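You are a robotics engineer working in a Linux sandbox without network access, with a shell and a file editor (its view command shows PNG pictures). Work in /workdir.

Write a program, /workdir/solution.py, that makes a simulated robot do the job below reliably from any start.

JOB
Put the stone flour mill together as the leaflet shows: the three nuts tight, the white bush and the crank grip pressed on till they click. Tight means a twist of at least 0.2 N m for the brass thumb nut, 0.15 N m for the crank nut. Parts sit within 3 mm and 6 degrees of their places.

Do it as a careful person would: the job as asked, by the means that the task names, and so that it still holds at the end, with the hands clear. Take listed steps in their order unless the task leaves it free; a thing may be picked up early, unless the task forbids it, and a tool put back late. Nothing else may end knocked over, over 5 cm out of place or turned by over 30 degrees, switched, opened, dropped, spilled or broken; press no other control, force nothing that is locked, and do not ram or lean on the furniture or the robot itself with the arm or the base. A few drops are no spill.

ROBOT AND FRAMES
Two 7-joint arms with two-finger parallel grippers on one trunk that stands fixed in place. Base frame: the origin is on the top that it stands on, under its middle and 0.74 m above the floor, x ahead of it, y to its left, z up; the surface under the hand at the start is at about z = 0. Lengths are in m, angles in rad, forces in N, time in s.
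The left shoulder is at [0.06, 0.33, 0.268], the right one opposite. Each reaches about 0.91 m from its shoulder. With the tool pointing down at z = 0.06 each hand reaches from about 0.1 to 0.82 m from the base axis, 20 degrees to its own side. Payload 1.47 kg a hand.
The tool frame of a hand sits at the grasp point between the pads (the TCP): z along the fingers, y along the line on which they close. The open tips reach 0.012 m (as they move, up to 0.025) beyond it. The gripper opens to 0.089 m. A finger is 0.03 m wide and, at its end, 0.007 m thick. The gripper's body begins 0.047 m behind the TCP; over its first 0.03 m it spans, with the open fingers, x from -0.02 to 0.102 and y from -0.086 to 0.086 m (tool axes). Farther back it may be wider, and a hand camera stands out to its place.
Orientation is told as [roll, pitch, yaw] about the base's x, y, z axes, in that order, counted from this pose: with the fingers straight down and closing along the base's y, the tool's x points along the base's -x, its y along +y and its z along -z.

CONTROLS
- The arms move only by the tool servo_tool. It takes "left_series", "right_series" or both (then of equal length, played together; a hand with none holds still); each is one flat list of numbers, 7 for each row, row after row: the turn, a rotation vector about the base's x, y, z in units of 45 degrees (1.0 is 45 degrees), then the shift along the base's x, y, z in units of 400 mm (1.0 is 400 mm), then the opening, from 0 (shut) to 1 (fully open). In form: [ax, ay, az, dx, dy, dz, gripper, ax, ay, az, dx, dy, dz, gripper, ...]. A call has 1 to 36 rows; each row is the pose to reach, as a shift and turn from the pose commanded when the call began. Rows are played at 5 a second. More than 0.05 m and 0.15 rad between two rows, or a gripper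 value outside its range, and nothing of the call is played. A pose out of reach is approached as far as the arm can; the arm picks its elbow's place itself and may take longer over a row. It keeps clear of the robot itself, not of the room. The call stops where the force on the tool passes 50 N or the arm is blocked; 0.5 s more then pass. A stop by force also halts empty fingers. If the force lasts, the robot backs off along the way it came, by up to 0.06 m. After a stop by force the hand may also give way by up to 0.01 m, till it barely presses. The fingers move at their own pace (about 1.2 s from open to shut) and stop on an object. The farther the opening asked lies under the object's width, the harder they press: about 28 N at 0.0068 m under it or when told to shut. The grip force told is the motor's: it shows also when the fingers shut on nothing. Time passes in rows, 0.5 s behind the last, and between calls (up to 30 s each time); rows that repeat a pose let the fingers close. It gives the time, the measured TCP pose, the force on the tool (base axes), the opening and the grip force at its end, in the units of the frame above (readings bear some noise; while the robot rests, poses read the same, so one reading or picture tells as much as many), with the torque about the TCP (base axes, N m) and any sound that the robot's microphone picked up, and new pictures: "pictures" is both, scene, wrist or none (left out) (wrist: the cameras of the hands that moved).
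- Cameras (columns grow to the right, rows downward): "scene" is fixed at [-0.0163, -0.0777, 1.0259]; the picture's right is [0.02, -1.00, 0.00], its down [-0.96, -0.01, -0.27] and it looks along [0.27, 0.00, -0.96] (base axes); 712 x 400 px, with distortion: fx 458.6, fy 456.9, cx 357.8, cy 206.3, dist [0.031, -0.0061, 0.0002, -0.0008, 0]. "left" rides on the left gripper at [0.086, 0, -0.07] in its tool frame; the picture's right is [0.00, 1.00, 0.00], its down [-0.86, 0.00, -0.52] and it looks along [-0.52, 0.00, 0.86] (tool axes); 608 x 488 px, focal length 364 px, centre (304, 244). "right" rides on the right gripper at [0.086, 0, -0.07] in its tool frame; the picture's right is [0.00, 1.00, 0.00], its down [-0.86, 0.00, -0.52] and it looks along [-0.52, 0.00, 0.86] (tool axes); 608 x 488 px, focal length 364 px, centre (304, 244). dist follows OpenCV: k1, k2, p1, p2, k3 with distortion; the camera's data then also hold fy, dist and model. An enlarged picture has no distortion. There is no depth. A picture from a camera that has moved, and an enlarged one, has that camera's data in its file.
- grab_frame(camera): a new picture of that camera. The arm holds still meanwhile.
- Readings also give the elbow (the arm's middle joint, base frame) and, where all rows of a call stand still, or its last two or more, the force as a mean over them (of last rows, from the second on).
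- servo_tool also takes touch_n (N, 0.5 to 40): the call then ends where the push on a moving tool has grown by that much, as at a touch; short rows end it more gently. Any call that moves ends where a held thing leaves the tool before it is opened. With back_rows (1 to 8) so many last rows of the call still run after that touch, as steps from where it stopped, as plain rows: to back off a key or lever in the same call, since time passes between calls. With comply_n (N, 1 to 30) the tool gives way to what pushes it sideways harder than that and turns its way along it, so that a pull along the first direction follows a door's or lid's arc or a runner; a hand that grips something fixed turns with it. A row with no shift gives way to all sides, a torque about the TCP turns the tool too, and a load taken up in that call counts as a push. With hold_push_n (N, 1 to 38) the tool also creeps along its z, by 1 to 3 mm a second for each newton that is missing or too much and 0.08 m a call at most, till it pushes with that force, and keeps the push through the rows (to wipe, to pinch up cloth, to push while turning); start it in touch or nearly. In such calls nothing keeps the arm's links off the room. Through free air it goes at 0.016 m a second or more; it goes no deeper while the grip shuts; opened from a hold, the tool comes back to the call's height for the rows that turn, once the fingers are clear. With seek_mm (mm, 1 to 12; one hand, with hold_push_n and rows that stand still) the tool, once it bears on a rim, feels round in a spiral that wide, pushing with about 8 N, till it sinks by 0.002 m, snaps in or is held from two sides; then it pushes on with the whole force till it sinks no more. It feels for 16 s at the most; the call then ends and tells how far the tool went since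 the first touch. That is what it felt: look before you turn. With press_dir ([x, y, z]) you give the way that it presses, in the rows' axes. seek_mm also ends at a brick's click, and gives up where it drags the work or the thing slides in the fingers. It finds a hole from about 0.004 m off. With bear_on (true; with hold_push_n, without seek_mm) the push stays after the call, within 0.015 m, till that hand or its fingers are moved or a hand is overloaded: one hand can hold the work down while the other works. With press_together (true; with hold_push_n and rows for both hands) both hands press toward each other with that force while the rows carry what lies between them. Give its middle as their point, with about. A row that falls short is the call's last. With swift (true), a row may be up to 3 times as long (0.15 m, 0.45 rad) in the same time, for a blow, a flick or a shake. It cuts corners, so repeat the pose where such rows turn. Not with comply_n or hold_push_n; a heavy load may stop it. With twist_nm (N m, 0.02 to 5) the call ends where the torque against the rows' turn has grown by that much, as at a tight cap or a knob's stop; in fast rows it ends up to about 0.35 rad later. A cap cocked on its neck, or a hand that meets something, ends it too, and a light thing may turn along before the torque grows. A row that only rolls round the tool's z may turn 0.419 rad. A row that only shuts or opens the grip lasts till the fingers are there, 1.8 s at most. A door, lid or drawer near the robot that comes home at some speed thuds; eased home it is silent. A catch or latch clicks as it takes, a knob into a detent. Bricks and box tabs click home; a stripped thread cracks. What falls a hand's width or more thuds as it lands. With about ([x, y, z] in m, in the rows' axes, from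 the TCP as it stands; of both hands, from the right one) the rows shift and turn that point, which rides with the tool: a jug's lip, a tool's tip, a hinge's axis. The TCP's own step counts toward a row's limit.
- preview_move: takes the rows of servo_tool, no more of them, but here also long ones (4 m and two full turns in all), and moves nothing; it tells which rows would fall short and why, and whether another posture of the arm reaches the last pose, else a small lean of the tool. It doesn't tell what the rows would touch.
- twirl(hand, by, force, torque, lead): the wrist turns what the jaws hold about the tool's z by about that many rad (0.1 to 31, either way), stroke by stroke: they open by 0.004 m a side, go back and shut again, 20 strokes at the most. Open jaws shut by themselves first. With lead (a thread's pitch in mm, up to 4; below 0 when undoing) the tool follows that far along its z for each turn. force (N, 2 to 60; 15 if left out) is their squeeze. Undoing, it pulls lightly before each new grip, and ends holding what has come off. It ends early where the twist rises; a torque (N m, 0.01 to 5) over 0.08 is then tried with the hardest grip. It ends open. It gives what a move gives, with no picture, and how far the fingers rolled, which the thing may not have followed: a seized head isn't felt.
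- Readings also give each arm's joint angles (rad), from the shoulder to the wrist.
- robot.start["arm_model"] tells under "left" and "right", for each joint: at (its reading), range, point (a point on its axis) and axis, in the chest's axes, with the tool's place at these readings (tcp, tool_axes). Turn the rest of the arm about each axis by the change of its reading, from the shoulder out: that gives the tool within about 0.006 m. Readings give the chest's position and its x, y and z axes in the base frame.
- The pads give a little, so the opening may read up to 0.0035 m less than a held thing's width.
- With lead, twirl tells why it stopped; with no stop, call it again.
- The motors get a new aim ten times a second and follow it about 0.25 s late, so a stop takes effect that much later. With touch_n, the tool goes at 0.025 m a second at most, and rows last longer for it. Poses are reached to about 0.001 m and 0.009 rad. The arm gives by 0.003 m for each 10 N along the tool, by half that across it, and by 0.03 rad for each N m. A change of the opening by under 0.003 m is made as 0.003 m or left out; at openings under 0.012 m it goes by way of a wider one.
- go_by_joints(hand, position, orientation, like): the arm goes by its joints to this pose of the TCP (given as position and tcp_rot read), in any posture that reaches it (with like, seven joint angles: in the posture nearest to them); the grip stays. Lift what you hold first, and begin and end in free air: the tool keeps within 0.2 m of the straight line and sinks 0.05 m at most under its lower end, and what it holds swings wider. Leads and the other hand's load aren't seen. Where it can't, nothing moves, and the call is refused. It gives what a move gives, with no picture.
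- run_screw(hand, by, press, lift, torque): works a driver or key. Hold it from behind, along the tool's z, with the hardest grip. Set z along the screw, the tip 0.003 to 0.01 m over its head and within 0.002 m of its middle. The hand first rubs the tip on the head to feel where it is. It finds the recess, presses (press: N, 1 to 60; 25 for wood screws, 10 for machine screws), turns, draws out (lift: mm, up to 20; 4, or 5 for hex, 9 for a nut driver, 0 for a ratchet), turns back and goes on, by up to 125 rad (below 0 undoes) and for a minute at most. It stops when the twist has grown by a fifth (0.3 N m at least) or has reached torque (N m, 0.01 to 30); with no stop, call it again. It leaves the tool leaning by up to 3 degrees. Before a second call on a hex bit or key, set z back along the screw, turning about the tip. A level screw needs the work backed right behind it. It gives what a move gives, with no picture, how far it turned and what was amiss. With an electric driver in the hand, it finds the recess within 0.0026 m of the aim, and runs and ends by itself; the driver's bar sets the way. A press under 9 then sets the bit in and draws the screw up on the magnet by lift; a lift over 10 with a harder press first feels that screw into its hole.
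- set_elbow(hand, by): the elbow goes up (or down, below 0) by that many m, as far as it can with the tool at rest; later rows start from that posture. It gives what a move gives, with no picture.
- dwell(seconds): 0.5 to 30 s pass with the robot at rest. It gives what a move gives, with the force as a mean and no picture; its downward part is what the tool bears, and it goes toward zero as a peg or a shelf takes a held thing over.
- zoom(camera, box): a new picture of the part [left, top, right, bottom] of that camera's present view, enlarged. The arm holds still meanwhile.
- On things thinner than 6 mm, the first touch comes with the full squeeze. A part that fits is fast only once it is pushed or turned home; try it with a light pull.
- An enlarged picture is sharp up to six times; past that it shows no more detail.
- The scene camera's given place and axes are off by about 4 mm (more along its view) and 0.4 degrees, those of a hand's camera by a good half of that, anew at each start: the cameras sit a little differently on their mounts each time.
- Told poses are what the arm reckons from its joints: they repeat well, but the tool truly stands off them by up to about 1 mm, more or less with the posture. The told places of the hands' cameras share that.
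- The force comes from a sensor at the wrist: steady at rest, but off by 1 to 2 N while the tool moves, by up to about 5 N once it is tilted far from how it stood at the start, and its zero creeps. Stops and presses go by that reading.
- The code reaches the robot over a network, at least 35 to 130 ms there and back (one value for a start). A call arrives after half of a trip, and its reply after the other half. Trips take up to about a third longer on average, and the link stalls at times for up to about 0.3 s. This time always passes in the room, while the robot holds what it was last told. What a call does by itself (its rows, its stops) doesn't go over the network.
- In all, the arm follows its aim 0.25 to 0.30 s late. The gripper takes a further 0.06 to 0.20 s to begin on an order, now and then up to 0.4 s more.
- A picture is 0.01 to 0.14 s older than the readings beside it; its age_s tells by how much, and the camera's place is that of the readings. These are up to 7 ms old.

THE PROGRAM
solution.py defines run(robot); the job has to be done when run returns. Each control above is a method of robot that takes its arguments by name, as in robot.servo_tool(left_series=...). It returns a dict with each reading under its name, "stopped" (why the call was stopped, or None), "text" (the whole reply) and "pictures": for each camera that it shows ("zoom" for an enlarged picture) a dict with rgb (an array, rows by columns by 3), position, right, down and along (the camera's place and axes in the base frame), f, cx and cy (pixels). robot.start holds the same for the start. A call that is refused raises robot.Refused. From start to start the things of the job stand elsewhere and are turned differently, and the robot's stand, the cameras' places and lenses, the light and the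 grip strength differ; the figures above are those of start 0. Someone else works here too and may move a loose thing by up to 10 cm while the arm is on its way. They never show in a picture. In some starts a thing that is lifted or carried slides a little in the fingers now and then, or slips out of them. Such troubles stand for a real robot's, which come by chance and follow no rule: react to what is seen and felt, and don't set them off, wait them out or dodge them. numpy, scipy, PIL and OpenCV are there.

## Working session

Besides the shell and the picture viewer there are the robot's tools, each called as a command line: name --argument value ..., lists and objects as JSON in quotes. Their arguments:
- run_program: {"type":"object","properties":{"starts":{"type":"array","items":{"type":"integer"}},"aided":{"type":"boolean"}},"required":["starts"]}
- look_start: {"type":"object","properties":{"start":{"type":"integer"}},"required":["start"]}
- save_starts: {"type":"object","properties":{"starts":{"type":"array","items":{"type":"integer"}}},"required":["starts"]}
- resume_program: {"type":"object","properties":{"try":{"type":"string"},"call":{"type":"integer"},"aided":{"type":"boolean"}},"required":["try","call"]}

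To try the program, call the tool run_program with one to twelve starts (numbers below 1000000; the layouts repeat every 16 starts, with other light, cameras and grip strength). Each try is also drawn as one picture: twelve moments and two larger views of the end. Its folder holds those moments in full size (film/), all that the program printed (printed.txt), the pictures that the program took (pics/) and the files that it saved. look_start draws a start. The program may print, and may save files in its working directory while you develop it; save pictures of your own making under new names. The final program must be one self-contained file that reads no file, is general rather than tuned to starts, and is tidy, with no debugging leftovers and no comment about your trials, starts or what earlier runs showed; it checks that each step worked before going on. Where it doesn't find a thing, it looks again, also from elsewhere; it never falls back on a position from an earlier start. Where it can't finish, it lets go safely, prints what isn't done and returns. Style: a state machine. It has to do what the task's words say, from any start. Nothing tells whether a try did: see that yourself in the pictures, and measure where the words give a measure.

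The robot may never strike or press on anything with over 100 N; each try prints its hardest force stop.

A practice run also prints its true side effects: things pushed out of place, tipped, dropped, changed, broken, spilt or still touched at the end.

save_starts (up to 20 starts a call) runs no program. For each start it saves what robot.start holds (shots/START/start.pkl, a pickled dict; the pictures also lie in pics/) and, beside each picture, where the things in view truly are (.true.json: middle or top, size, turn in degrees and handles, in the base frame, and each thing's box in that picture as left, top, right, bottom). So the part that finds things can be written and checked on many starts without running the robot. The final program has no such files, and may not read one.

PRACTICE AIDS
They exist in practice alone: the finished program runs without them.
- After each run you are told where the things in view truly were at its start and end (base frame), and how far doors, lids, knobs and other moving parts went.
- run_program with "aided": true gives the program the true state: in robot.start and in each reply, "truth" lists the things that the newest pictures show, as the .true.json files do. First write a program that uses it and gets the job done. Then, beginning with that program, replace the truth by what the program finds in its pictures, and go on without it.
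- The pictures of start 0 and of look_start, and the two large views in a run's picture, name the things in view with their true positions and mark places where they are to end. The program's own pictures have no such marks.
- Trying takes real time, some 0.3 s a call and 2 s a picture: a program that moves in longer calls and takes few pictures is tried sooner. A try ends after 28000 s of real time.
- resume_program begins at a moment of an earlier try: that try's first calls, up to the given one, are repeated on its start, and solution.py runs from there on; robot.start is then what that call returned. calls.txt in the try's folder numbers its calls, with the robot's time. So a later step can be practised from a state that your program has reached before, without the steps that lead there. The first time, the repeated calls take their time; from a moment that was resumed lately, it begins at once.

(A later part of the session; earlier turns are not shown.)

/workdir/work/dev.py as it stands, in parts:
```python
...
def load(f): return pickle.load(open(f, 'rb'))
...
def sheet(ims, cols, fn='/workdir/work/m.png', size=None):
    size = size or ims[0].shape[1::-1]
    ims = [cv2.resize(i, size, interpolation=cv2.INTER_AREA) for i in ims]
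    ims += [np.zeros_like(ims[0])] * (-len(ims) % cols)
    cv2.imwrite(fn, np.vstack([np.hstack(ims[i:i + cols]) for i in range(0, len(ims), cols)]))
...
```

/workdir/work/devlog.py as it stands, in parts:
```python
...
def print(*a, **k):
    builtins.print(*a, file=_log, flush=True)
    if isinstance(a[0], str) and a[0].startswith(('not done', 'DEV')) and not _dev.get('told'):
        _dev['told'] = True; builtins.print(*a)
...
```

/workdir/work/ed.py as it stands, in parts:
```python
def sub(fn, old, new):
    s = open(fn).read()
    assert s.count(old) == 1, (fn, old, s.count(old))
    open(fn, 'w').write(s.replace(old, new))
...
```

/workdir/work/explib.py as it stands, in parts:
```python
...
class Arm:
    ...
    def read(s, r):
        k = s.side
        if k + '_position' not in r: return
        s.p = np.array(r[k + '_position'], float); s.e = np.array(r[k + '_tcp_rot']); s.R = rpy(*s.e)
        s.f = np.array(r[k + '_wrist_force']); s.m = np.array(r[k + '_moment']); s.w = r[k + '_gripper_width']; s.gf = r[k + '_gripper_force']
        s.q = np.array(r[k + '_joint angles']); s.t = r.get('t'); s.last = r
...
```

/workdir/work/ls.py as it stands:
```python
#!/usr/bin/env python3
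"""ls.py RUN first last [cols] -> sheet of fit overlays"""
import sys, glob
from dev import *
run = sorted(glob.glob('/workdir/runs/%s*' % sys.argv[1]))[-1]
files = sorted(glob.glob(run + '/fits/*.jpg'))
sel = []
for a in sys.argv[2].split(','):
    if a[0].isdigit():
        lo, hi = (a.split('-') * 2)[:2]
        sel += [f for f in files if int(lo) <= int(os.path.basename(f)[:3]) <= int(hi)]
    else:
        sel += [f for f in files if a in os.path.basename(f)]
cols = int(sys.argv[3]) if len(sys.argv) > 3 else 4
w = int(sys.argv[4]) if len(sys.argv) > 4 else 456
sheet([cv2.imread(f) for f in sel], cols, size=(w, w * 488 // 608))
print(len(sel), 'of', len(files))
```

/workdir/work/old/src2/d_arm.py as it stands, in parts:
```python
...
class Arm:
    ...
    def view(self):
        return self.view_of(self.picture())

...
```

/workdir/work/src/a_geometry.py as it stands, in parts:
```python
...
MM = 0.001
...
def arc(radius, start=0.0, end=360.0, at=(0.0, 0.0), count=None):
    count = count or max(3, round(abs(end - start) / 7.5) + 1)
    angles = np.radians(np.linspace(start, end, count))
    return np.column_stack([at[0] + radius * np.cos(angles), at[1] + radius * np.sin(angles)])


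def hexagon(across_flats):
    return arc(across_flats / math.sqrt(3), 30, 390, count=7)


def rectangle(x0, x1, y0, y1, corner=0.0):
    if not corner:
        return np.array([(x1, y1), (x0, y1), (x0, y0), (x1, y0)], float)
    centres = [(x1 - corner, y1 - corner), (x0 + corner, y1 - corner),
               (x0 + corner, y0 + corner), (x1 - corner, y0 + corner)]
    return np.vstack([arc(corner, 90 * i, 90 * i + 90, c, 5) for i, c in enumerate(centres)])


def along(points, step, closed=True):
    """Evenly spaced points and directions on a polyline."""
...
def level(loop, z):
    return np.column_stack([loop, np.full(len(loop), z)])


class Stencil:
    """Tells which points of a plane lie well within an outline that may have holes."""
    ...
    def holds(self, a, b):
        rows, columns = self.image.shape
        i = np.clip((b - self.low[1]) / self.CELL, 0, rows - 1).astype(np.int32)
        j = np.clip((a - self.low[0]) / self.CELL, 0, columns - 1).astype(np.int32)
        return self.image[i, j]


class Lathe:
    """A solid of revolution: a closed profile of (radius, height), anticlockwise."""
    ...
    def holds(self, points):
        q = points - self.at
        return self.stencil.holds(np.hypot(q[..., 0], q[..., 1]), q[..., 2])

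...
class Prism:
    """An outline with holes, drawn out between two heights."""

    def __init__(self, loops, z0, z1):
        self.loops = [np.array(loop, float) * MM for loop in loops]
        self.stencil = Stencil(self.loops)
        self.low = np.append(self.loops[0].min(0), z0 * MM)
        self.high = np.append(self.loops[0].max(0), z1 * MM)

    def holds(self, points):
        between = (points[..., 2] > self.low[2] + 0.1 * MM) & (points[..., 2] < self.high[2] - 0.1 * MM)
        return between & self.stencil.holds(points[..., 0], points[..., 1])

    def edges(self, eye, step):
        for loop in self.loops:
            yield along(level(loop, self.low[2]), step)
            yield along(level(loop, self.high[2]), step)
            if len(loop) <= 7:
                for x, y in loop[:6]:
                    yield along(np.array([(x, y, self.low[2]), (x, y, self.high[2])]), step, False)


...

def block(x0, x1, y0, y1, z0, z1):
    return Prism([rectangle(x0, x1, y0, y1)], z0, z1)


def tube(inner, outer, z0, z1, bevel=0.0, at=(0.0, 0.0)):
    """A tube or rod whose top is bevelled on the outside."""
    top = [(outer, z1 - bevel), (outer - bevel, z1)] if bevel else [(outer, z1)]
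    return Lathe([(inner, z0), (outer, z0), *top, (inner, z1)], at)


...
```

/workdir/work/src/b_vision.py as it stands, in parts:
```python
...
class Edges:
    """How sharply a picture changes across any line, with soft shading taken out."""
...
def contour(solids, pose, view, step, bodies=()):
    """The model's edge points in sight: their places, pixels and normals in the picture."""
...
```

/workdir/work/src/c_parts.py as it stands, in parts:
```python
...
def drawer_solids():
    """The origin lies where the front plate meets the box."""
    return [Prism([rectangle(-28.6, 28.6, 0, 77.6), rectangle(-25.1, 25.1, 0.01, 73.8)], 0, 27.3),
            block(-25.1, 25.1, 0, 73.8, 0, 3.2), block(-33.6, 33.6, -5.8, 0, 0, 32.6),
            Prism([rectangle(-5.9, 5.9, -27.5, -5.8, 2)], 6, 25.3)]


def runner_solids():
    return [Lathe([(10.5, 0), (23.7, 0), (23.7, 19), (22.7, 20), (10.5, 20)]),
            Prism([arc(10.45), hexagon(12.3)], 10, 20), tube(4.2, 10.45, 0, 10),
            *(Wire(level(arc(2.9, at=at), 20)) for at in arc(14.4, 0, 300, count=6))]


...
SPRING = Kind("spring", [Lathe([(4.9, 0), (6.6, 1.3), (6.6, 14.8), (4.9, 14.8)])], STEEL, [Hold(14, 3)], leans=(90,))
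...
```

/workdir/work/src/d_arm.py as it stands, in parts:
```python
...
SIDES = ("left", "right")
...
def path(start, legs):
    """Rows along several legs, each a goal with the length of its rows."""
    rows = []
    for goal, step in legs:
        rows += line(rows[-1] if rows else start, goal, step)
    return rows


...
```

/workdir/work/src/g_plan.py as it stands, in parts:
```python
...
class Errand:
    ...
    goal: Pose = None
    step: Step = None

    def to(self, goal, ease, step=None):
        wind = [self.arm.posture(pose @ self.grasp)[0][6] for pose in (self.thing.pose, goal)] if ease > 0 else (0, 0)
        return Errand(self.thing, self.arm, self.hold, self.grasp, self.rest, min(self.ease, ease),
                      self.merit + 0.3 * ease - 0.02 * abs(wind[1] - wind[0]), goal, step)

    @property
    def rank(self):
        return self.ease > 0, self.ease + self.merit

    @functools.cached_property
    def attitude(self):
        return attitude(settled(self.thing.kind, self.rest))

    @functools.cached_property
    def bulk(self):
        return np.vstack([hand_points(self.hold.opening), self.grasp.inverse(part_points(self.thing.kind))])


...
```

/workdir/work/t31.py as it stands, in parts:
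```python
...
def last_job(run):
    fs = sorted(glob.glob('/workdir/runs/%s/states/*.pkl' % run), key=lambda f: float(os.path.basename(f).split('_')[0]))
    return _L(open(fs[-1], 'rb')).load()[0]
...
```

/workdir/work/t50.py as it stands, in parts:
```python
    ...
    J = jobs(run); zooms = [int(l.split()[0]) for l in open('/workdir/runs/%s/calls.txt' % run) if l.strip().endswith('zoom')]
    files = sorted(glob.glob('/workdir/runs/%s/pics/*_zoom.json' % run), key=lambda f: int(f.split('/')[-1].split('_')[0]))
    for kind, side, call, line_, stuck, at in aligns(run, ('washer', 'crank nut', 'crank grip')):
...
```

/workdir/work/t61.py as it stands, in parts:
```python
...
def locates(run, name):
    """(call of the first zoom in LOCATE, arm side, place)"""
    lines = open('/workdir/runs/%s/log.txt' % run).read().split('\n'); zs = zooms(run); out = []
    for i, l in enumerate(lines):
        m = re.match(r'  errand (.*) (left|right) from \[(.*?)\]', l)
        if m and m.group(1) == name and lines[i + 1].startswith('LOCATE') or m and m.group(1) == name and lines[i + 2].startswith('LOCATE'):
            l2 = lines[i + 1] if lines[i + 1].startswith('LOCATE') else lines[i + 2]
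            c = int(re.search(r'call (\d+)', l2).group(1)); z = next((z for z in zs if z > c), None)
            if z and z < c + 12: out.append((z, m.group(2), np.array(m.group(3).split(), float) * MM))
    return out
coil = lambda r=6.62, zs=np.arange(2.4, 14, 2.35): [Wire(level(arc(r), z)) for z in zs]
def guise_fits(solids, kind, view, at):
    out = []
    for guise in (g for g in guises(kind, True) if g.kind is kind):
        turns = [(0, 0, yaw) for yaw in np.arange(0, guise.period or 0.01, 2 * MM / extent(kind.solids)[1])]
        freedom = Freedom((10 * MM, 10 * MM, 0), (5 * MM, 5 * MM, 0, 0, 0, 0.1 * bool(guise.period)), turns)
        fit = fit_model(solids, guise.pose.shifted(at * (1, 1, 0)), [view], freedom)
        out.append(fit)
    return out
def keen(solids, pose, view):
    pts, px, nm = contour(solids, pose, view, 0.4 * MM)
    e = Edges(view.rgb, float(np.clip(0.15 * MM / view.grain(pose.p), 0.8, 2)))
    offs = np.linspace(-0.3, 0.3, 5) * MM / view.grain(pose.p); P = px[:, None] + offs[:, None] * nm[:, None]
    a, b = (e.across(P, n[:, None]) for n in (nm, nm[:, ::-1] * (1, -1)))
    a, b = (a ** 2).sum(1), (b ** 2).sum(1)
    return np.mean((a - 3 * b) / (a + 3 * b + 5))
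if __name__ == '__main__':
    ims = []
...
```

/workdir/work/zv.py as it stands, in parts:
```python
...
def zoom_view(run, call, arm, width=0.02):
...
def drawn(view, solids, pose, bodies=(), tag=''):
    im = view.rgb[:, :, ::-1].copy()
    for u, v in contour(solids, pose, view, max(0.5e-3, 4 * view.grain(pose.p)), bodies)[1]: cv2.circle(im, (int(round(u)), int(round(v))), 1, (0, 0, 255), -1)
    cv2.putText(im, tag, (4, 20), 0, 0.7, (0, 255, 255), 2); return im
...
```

View /workdir/work/m.png

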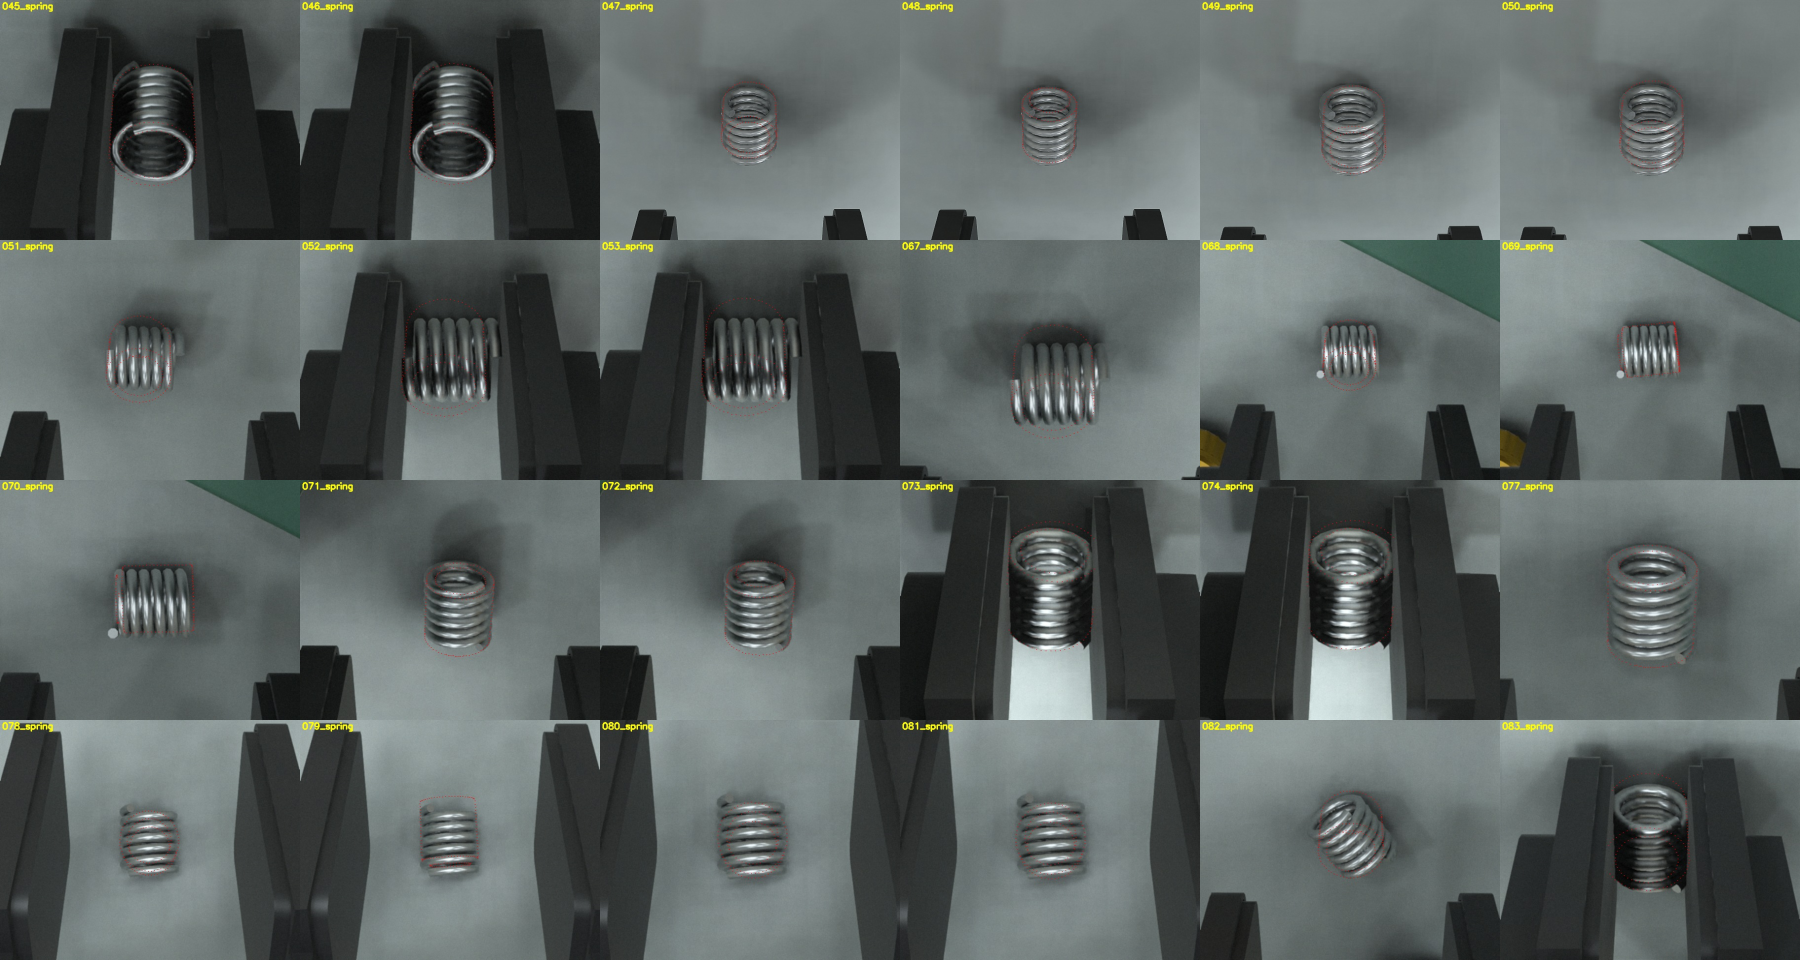

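```bash
cd /workdir/work; sed -i '1s/.*/from zv import *\nfrom t31 import last_job/' t61.py; python3 t61.py
```

```text
0 104 59 0.76/303/ 0.41 0.70/303/ 0.08 | 0.81/573/ 0.47 0.73/573/-0.04
1 104 156 0.79/303/ 0.39 0.52/308/ 0.19 | 0.81/573/ 0.44 0.75/573/ 0.15
2 104 174 0.81/313/ 0.53 0.59/283/ 0.13 | 0.86/583/ 0.54 0.63/593/ 0.16
3 104 223 0.73/303/ 0.13 0.76/303/ 0.21 | 0.67/573/ 0.09 0.74/578/ 0.35
4 104 232 0.51/316/-0.01 0.50/307/ 0.25 | 0.39/585/-0.05 0.66/443/ 0.32
5 104 272 0.52/316/ 0.06 0.65/305/ 0.35 | 0.55/586/ 0.01 0.48/520/ 0.30
6 104 277 0.57/313/ 0.04 0.64/315/ 0.23 | 0.49/582/ 0.08 0.65/561/ 0.35
7 104 292 0.49/270/-0.17 0.43/231/ 0.17 | 0.50/494/-0.12 0.58/457/ 0.30
8 104 297 0.45/316/-0.11 0.58/326/ 0.16 | 0.51/586/-0.08 0.62/550/ 0.26
9 104 339 0.48/314/ 0.05 0.46/284/ 0.21 | 0.48/584/ 0.11 0.56/560/ 0.28
10 104 344 0.47/317/-0.03 0.40/320/ 0.02 | 0.43/585/-0.15 0.50/595/ 0.18
11 104 346 0.36/303/-0.01 0.56/303/ 0.21 | 0.42/573/-0.03 0.47/578/ 0.21
12 104 361 0.50/269/-0.10 0.58/231/ 0.20 | 0.52/501/-0.13 0.54/456/ 0.34
13 107 138 0.90/314/ 0.49 0.62/317/ 0.24 | 0.90/584/ 0.52 0.64/592/ 0.20
14 109 261 0.85/313/ 0.46 0.77/316/ 0.20 | 0.90/578/ 0.51 0.80/590/ 0.20
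15 109 306 0.71/303/ 0.23 0.69/303/ 0.27 | 0.70/578/ 0.15 0.74/573/ 0.32
16 109 320 0.47/321/ 0.08 0.78/318/ 0.32 | 0.58/592/ 0.06 0.79/582/ 0.38
17 109 325 0.63/319/ 0.19 0.76/319/ 0.39 | 0.58/594/ 0.15 0.85/584/ 0.37
18 109 342 0.77/309/ 0.49 0.55/312/ 0.16 | 0.80/579/ 0.51 0.64/588/ 0.17
19 109 345 0.74/309/ 0.47 0.60/314/ 0.14 | 0.80/579/ 0.50 0.62/587/ 0.18
20 110 150 0.86/312/ 0.46 0.65/316/ 0.23 | 0.86/582/ 0.50 0.68/586/ 0.16
21 110 198 0.61/313/ 0.03 0.42/233/ 0.14 | 0.58/582/-0.04 0.68/456/ 0.37
22 110 207 0.65/313/ 0.04 0.77/315/ 0.25 | 0.71/578/ 0.15 0.80/589/ 0.41
23 110 209 0.65/309/ 0.11 0.61/315/ 0.18 | 0.66/579/ 0.11 0.69/587/ 0.33
24 110 216 0.61/317/ 0.13 0.76/315/ 0.30 | 0.69/592/ 0.11 0.83/585/ 0.32
25 110 230 0.61/314/ 0.33 0.67/284/ 0.16 | 0.71/585/ 0.33 0.71/592/ 0.20
26 110 233 0.89/269/ 0.59 0.53/227/ 0.04 | 0.85/503/ 0.61 0.38/530/-0.11
27 110 243 0.72/317/ 0.22 0.62/243/ 0.06 | 0.71/594/ 0.39 0.62/583/-0.02
28 110 251 0.80/311/ 0.45 0.77/315/ 0.29 | 0.67/583/ 0.34 0.72/591/ 0.18
29 110 263 0.78/319/ 0.40 0.67/220/ 0.28 | 0.76/588/ 0.47 0.73/582/ 0.12
30 110 266 0.79/312/ 0.46 0.68/316/ 0.19 | 0.89/584/ 0.44 0.67/560/ 0.11
31 111 91 0.00/304/-0.05 0.00/226/-0.04 | 0.00/574/-0.05 0.00/561/-0.05
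32 111 130 0.69/312/ 0.58 0.67/316/ 0.34 | 0.87/583/ 0.57 0.63/590/ 0.24
33 115 132 0.77/311/ 0.43 0.52/314/ 0.19 | 0.87/577/ 0.53 0.65/591/ 0.10
34 115 180 0.72/312/ 0.45 0.54/285/ 0.18 | 0.70/582/ 0.43 0.59/591/ 0.14
```

```bash
cd /workdir/work; cat > t62.py <<'EOF'
from t61 import *
import multiprocessing as mp
KINDS = {k.name: k for k in globals().values() if isinstance(k, Kind)}
def events(run):
    text = open('/workdir/runs/%s/log.txt' % run).read()
    names = set(re.findall(r'the (.*) is not where it was', text)) & set(KINDS)
    for name in names:
        if len(KINDS[name].leans) < 2: continue
        first = int(re.findall(r'call (\d+)', text[:text.index('the %s is not where it was' % name)])[-1])
        for z, side, at in [e for e in locates(run, name) if e[0] > first][:4]: yield run, name, z, side, at
def work(e):
    run, name, z, side, at = e; kind = KINDS[name]; job = last_job(run)
    try: view, tool = zoom_view(run, z, job.arms[SIDES.index(side)], kind.holds[0].opening)
    except AssertionError: return None
    solids = kind.solids + (coil() if kind is SPRING else [])
    fits = guise_fits(solids, kind, view, at)
    return e, [(f.share, f.count, keen(solids, f.pose, view) if f.count else -1, f.pose.lean) for f in fits], [cv2.resize(drawn(view, solids, f.pose), (304, 244), interpolation=cv2.INTER_AREA) for f in fits]
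if __name__ == '__main__':
    runs = sorted(os.path.basename(d) for d in glob.glob('/workdir/runs/03[69]_*') + glob.glob('/workdir/runs/03[578]_*'))
    es = [e for run in runs if os.path.exists('/workdir/runs/%s/pics' % run) for e in events(run)]
    print(len(es))
    with mp.Pool(2) as p: res = [r for r in p.map(work, es) if r]
    pickle.dump(res, open('t62.pkl', 'wb'))
EOF
time python3 t62.py; cat > t63.py <<'EOF'
from dev import *
res = load('t62.pkl'); ims = []
for e, fs, pics in res:
    a = int(np.argmax([c * (s - 0.4) for s, c, k, l in fs])); b = int(np.argmax([k for s, c, k, l in fs])); c_ = int(np.argmax([c * (k - 0.1) for s, c, k, l in fs]))
    if max(f[0] for f in fs) > 0.4 and len({a, b, c_}) > 1:
        print(len(ims) // 2, e[:3], a, b, c_, ' | '.join('%.2f %d %.2f' % f[:3] for f in fs))
        for i in sorted({a, b, c_})[:2]:
            im = pics[i].copy(); cv2.putText(im, '%d:%d' % (len(ims) // 2, i), (4, 20), 0, 0.7, (0, 255, 255), 2); ims.append(im)
print(len(res)); sheet(ims, 6)
EOF
python3 t63.py
```

```text
135
0 ('037_start85', 'brass nut', 410) 2 1 2 0.37 372 0.27 | 0.44 320 0.47 | 0.54 409 0.39 | 0.17 670 0.11
1 ('037_start86', 'drawer', 99) 1 0 1 0.80 540 0.77 | 0.89 592 0.71
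2 ('037_start87', 'drawer', 137) 1 0 0 0.68 616 0.71 | 0.70 615 0.69
3 ('039_start104', 'spring', 272) 0 1 1 0.55 586 0.01 | 0.48 520 0.30
4 ('039_start108', 'shaft', 560) 1 0 0 0.36 121 0.42 | 0.46 245 0.25
5 ('039_start109', 'drawer', 151) 1 0 1 0.71 610 0.61 | 0.77 653 0.59
6 ('039_start109', 'drawer', 220) 0 1 1 0.75 575 0.60 | 0.72 618 0.61
7 ('039_start110', 'runner stone', 364) 2 2 0 0.47 723 0.26 | 0.14 215 -0.06 | 0.55 395 0.35
8 ('039_start110', 'runner stone', 377) 2 2 0 0.40 667 0.30 | 0.18 408 0.09 | 0.52 413 0.38
135
real	1m30.033s
user	2m36.510s
sys	0m1.516s
```

View /workdir/work/m.png

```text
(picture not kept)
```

```bash
cd /workdir/work; cp -r src old/src12; cat ed.py; grep -n "evidence" src/*.py; python3 - <<'EOF'
from ed import *
sub(A, '''    """An outline with holes, drawn out between two heights."""

    def __init__(self, loops, z0, z1):
        self.loops = [np.array(loop, float) * MM for loop in loops]
        self.stencil = Stencil(self.loops)
''', '''    """An outline with holes, drawn out between two heights. The holes may end so far above its foot."""

    def __init__(self, loops, z0, z1, floor=0.0):
        self.loops = [np.array(loop, float) * MM for loop in loops]
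        self.stencil, self.floor = Stencil(self.loops), floor * MM
        self.bottom = Prism(loops[:1], z0, z0 + floor) if floor else None
''')
sub(A, '''        return between & self.stencil.holds(points[..., 0], points[..., 1])

    def edges(self, eye, step):
        for loop in self.loops:
            yield along(level(loop, self.low[2]), step)
            yield along(level(loop, self.high[2]), step)
            if len(loop) <= 7:
                for x, y in loop[:6]:
                    yield along(np.array([(x, y, self.low[2]), (x, y, self.high[2])]), step, False)
''', '''        within = between & self.stencil.holds(points[..., 0], points[..., 1])
        return within | self.bottom.holds(points) if self.bottom else within

    def edges(self, eye, step):
        for number, loop in enumerate(self.loops):
            low, high = self.low[2] + self.floor * (number > 0), self.high[2]
            yield along(level(loop, low), step)
            yield along(level(loop, high), step)
            if len(loop) <= 7:
                for x, y in loop[:6]:
                    yield along(np.array([(x, y, low), (x, y, high)]), step, False)
''')
sub(C, '''0.01, 73.8)], 0, 27.3),
            block(-25.1, 25.1, 0, 73.8, 0, 3.2), block(-33.6, 33.6, -5.8, 0, 0, 32.6),
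            Prism([rectangle(-5.9, 5.9, -27.5, -5.8, 2)], 6, 25.3)]''', '''0.01, 73.8)], 0, 27.3, floor=3.2),
            Prism([rectangle(-33.6, 33.6, -5.8, 0)], 0, 32.6), Prism([rectangle(-5.9, 5.9, -27.5, -5.8, 2)], 6, 25.3)]''')
sub(C, '''    return [Lathe([(10.5, 0), (23.7, 0), (23.7, 19), (22.7, 20), (10.5, 20)]),
            Prism([arc(10.45), hexagon(12.3)], 10, 20), tube(4.2, 10.45, 0, 10),
''', '''    return [Lathe([(4.2, 0), (23.7, 0), (23.7, 19), (22.7, 20), (10.5, 20), (10.5, 10), (4.2, 10)]),
            Prism([arc(10.45), hexagon(12.3)], 10, 20),
''')
sub(A, '''def block(x0, x1, y0, y1, z0, z1):
    return Prism([rectangle(x0, x1, y0, y1)], z0, z1)


''', '')
sub(B, '''
    @property
    def evidence(self):
        """How many more of the model's edge points were found than a wrong model finds."""
        return self.count * (self.share - 0.4)
''', '')
open(B, 'a').write('''

def evidence(solids, pose, view, bodies=()):
    """How many more of a model's edge points have the picture's lines running their way than a wrong model has."""
    _, pixels, normals = contour(solids, pose, view, 0.5 * MM, bodies)
    grain = view.grain(pose.p)
    edges = Edges(view.rgb, float(np.clip(0.15 * MM / grain, 0.8, 2)))
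    near = pixels[:, None] + np.linspace(-0.3, 0.3, 5)[:, None] * MM / grain * normals[:, None]
    across, lengthwise = (np.sum(edges.across(near, way[:, None]) ** 2, axis=1)
                          for way in (normals, normals[:, ::-1] * (1, -1)))
    return np.sum((across - 3 * lengthwise) / (across + 3 * lengthwise + 5) - 0.25)
''')
EOF
grep -n "block(" src/*.py; ./lg 039_start114 56 235 130 | grep -v "^ cpu" | head -70
```

```text
def sub(fn, old, new):
    s = open(fn).read()
    assert s.count(old) == 1, (fn, old, s.count(old))
    open(fn, 'w').write(s.replace(old, new))
def between(fn, a, b, new):
    s = open(fn).read()
    i = s.index(a); j = s.index(b, i) if b else len(s)
    open(fn, 'w').write(s[:i] + new + s[j:])
A, B, C, D, E, F, G, H = ('/workdir/work/src/%s.py' % n for n in 'a_geometry b_vision c_parts d_arm e_room f_find g_plan h_job'.split())
src/b_vision.py:101:    def evidence(self):
src/h_job.py:186:        fit = max(fits, key=lambda fit: fit.evidence if fit.seen else -math.inf)
GRASP [call 56 t 110 real 236]
 fit 011 drawer d [-0.39 -0. 0. ] yaw 0.1 share 0.62 n 550
 fit 012 drawer d [ 0.06 -0.01 -0.42] yaw share 0.74 n 550
 width 57.7 F [ 0. -0.2 -0.7] grip 27.2 off [ 0.05 -0.06 0.45]
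 !! call 62 servo_tool {'heard': 'thud'}
 DROPPED drawer near [436.89 -46.84 156.41] lean 0.44
drawer: could not bring it over the mill and measure both: dropped on purpose
RECOVER [call 62 t 120 real 248]
SEARCH [call 63 t 121 real 249]
drawer: the drawer is not where it was
SURVEY [call 63 t 121 real 249]
 errand runner stone left from [450.4 -50.8 10. ] to [ 424. -104. 0.] ease 0.33 w 48.0 lean 0.00 q7 -0.8 -0.7
 fit 013 runner stone d [-0.57 0.16 0. ] yaw 7.5 share 0.54 n 640
 fit 014 runner stone d [-0.58 0.34 -0. ] yaw -1. share 0.60 n 636
 fit 015 runner stone d [-0.58 0.17 0. ] yaw -7.4 share 0.55 n 638
 errand runner stone left from [449.82 -50.46 10. ] to [ 424. -104. 0.] ease 0.51 w 48.0 lean 0.20 q7 -1.2 -1.2
 fit 016 runner stone d [-0.03 -0.44 0. ] yaw 0.2 share 0.69 n 650
 fit 017 runner stone d [ 0. -0.48 0. ] yaw -8.1 share 0.56 n 648
 fit 018 runner stone d [-0.01 -0.48 0. ] yaw 7.6 share 0.57 n 649
GRASP [call 103 t 195 real 347]
 fit 019 runner stone d [0.08 0.06 0. ] yaw 0.2 share 0.82 n 637
 fit 020 runner stone d [ 0.33 -0.03 -0.38] yaw 0.8 share 0.82 n 720
 width 48.1 F [-0.1 -0.2 -0.5] grip 26.7 off [ 0.02 0.1 -0.43]
SET_DOWN [call 107 t 202 real 358]
 fit 021 runner stone d [ 0. -0. 0.01] yaw -0.1 share 0.89 n 720
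 fit 022 runner stone d [0.48 0.04 0. ] yaw -0.4 share 0.72 n 734
 errand drawer left from [430.3 -2.11 16.3 ] to SEAT ease 0.49 w 57.8 lean 0.00 q7 0.5 2.2
 fit 023 drawer d [ 2.9 10.15 0. ] yaw 160.1 share 0.21 n 628
 fit 024 drawer d [3.76 9.54 0. ] yaw 159.9 share 0.30 n 651
SEARCH [call 116 t 214 real 377]
drawer: the drawer is not where it was
SURVEY [call 116 t 214 real 377]
 errand drawer right from [442.55 55.81 16.3 ] to [493.69 20.53 0. ] ease 0.31 w 3.7 lean 0.00 q7 -2.6 0.2
 fit 025 drawer d [-0.93 4.08 -0. ] yaw -71.9 share 0.12 n 397
 fit 026 drawer d [-1.42 2.99 0. ] yaw -69.8 share 0.14 n 473
SEARCH [call 154 t 286 real 462]
drawer: the drawer is not where it was
SURVEY [call 154 t 286 real 462]
 errand drawer right from [469.44 60.2 16.3 ] to [450.31 -4.52 0. ] ease 0.28 w 3.7 lean 0.20 q7 -2.1 0.3
 fit 027 drawer d [ 1.29 -1.09 -0. ] yaw 60.4 share 0.69 n 585
 fit 028 drawer d [-0.34 -0.27 0. ] yaw 60.4 share 0.48 n 591
 fit 029 drawer d [-0.02 0.05 0. ] yaw -0.1 share 0.70 n 585
 fit 030 drawer d [-11.39 6.53 -0. ] yaw -0.1 share 0.57 n 562
GRASP [call 197 t 364 real 559]
 fit 031 drawer d [0.65 0.08 0. ] yaw -0.1 share 0.58 n 457
 fit 032 drawer d [ 0.18 -0.02 -0.13] yaw -0.1 share 0.59 n 460
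 width 4.1 F [ 0. -0.6 -1.1] grip 25.9 off [-0.52 0.3 -0.46]
SET_DOWN [call 201 t 374 real 568]
 fit 033 drawer d [-0.41 0.03 0.68] yaw 0.1 share 0.51 n 459
 fit 034 drawer d [0.34 0.53 0. ] yaw -0.4 share 0.56 n 468
 errand drawer left from [472.34 8.53 16.3 ] to SEAT ease 1.11 w 57.8 lean 0.00 q7 -2.0 -1.0
 fit 035 drawer d [ 2.54 2.28 -0. ] yaw -60.3 share 0.58 n 525
 fit 036 drawer d [-1.07 -1.04 0. ] yaw -60.3 share 0.47 n 603
 fit 037 drawer d [0.1 0.1 0. ] yaw -0.1 share 0.57 n 525
 fit 038 drawer d [11.96 6.9 -0. ] yaw -0.1 share 0.45 n 599
GRASP [call 217 t 405 real 614]
 fit 039 drawer d [-0.02 -0.64 -0. ] yaw -0.1 share 0.52 n 502
 fit 040 drawer d [0.18 0.04 0.02] yaw share 0.55 n 502
 width 57.7 F [ 0.1 0.6 -0.1] grip 27.2 off [ 0.23 0.28 -0.44]
ALIGN [call 221 t 416 real 622]
 fit 041 drawer d [-0.12 -0.05 0.15] yaw -0.1 share 0.59 n 502
 fit 042 base d [-0.93 0.48 0. ] yaw 0.1 share 0.86 n 470
 fit 043 base d [-0.93 0.48 0. ] yaw 0.1 share 0.86 n 470
SLIDE [call 226 t 420 real 631]
 fit 044 drawer d [-0.09 0.01 0.1 ] yaw 0.1 share 0.24 n 502
 fit 045 drawer d [ 2.18 -0.07 -0.15] yaw share 0.50 n 440
 -- [-15.41 -42.78 2.33] F [-0.7 0. 4.2] stopped in row 6 ( 
drawer: it stuck 45 mm before its place
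 at [ 0.5 -138.81 11.84] seat [ 0. -45. 9.2] F [0.8 1.8 5.9]
ALIGN [call 232 t 428 real 641]
```

```bash
cd /workdir/work; python3 ls.py 039_start114 23,25,27,35,39,41,44,45 4 400
```

```text
8 of 102
```

View /workdir/work/m.png

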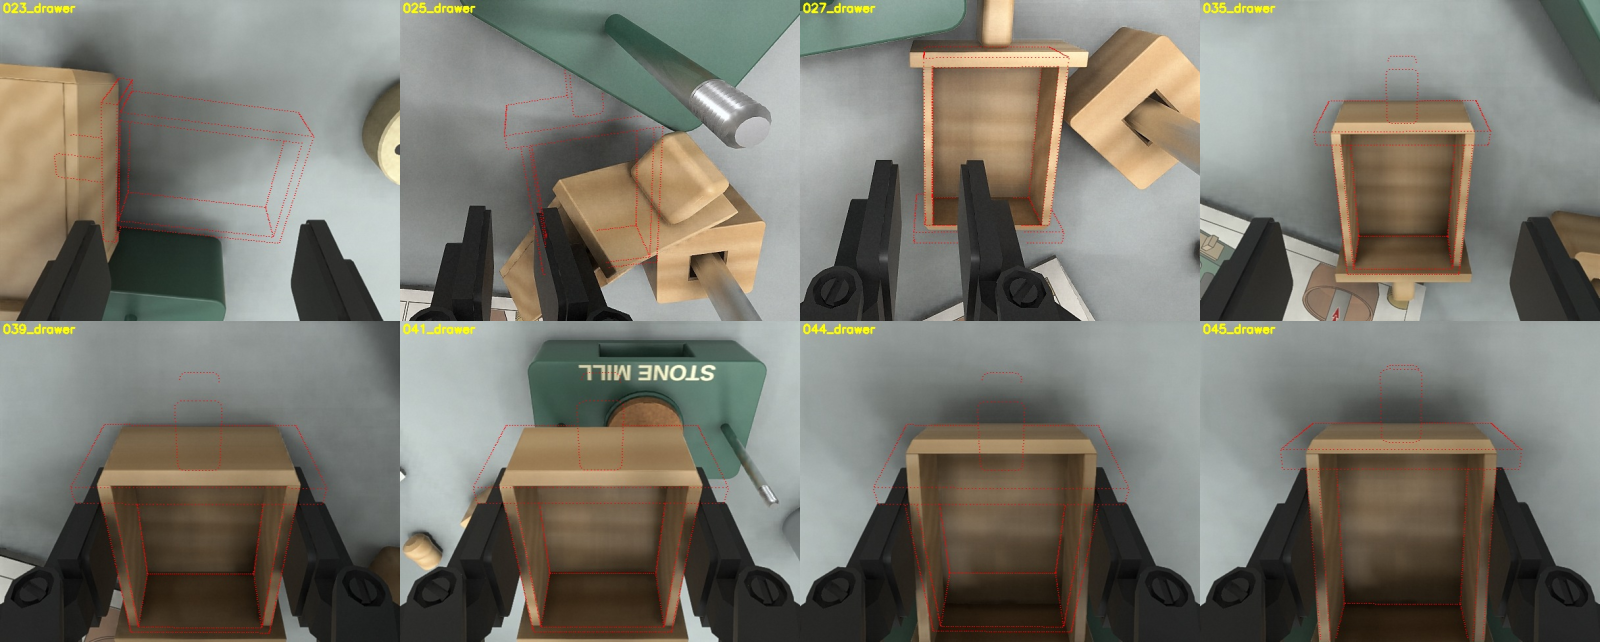

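```bash
cd /workdir/work; ./lg 039_start108 396 720 130 | grep -v "^ cpu" | head -60; grep -n "thing shaft" ../runs/039_start108/log.txt; python3 ls.py 039_start108 140-160 7 260
```

```text
 errand shaft right from [469.31 -12.11 62.85] to SEAT ease 1.16 w 14.0 lean 0.00 q7 0.5 0.9
 fit 135 shaft d [-0.13 0.05 -0. ] yaw -0. share 0.75 n 279
 fit 136 shaft d [-0.19 0.05 -0. ] yaw -8.6 share 0.66 n 278
 fit 137 shaft d [-0.2 0.04 -0. ] yaw 2.9 share 0.65 n 279
GRASP [call 398 t 750 real 1196]
 fit 138 shaft d [ 0.55 0.01 -0. ] yaw 0.8 share 0.56 n 269
 fit 139 shaft d [-0.98 -0. 1.22] yaw 0.8 share 0.65 n 273
 width 14.0 F [-0.3 0. -0.9] grip 28.2 off [ 0.74 0.15 -0.07]
 DROPPED shaft [467.13 -83.61 114.08] lean 0.42
shaft: could not bring it over the mill and measure both: dropped on purpose
RECOVER [call 406 t 763 real 1211]
SEARCH [call 407 t 764 real 1212]
shaft: the shaft is not where it was
SURVEY [call 407 t 764 real 1212]
 errand shaft left from [468.64 -12.37 62.85] to SEAT ease 1.16 w 14.0 lean 0.00 q7 0.8 0.4
 fit 140 shaft d [-3.88 0.51 0. ] yaw 5.5 share 0.14 n 280
 fit 141 shaft d [-3.6 -0.96 0. ] yaw -9.9 share 0.13 n 279
 fit 142 shaft d [-4.29 -0.85 0. ] yaw 5.9 share 0.16 n 285
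SEARCH [call 445 t 826 real 1279]
shaft: the shaft is not where it was
SURVEY [call 445 t 826 real 1279]
 errand shaft right from [468.92 -11.9 62.85] to SEAT ease 1.16 w 14.0 lean 0.00 q7 0.8 0.6
 fit 143 shaft d [-4.51 -0.61 -0. ] yaw 5.5 share 0.15 n 281
 fit 144 shaft d [-4. -0.95 -0. ] yaw -6.6 share 0.16 n 279
 fit 145 shaft d [-4.09 -0.57 -0. ] yaw -5.4 share 0.15 n 279
SEARCH [call 483 t 892 real 1344]
shaft: the shaft is not where it was
SURVEY [call 483 t 892 real 1344]
 errand shaft left from [468.73 -12.32 62.85] to SEAT ease 1.16 w 14.0 lean 0.00 q7 -0.5 -0.9
 fit 146 shaft d [-0.03 5.99 0. ] yaw -3.1 share 0.17 n 281
 fit 147 shaft d [0.61 1.03 0. ] yaw 4.1 share 0.12 n 278
 fit 148 shaft d [0.43 4.88 0. ] yaw -6. share 0.18 n 282
SEARCH [call 521 t 956 real 1412]
shaft: the shaft is not where it was
SURVEY [call 521 t 956 real 1412]
 errand shaft right from [ 422.64 -103.7 7. ] to [406.8 -48.77 7. ] ease 0.57 w 14.0 lean 0.20 q7 0.4 2.1
 fit 149 shaft d [ 5.26 -9.84 0. ] yaw 2.6 share 0.30 n 94
 fit 150 shaft d [ 1.74 -1.03 0. ] yaw 17.6 share 0.42 n 280
SEARCH [call 560 t 1031 real 1499]
shaft: the shaft is not where it was
SURVEY [call 560 t 1031 real 1499]
 errand shaft left from [ 408.42 -115.8 7. ] to [490.67 -89.69 7. ] ease 1.11 w 14.0 lean 0.00 q7 1.3 1.8
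 fit 151 shaft d [-10.22 7.03 0. ] yaw 58.7 share 0.30 n 89
 fit 152 shaft d [ 2.44 6.67 -0. ] yaw 17.9 share 0.41 n 254
SEARCH [call 599 t 1109 real 1586]
shaft: the shaft is not where it was
SURVEY [call 599 t 1109 real 1586]
 errand shaft right from [469.01 -12.36 62.85] to SEAT ease 1.16 w 14.0 lean 0.00 q7 0.8 0.6
 fit 153 shaft d [-2.44 1.43 0. ] yaw -5.1 share 0.09 n 281
 fit 154 shaft d [-3.41 -0.3 0. ] yaw -3. share 0.17 n 280
 fit 155 shaft d [-3.94 0.54 -0. ] yaw -2.7 share 0.16 n 281
SEARCH [call 637 t 1182 real 1666]
shaft: the shaft is not where it was
SURVEY [call 637 t 1182 real 1666]
 errand shaft left from [ 400.69 -118.89 7. ] to [ 293.33 -235.94 7. ] ease 1.10 w 14.0 lean 0.20 q7 1.0 0.4
 fit 156 shaft d [-9.81 -1.95 -0. ] yaw 54.7 share 0.29 n 103
 fit 157 shaft d [-8.07 4.61 0. ] yaw -163.4 share 0.38 n 169
SEARCH [call 676 t 1272 real 1777]
shaft: the shaft is not where it was
SURVEY [call 676 t 1272 real 1777]
15:    thing shaft        [469.37 -11.94  62.85] yaw 6 lean 0.00
339:    thing shaft        [469.37 -11.94  62.85] yaw 6 lean 0.00
417:    thing shaft        [468.64 -12.37  62.85] yaw 7 lean 0.00
436:    thing shaft        [468.92 -11.9   62.85] yaw 7 lean 0.00
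455:    thing shaft        [468.73 -12.32  62.85] yaw 6 lean 0.00
474:    thing shaft        [ 422.64 -103.7     7.  ] yaw 17 lean 1.57
493:    thing shaft        [ 408.42 -115.8     7.  ] yaw -157 lean 1.57
512:    thing shaft        [469.01 -12.36  62.85] yaw 7 lean 0.00
531:    thing shaft        [ 400.69 -118.89    7.  ] yaw -158 lean 1.57
551:    thing shaft        [468.53 -12.2   62.85] yaw 7 lean 0.00
21 of 160
```

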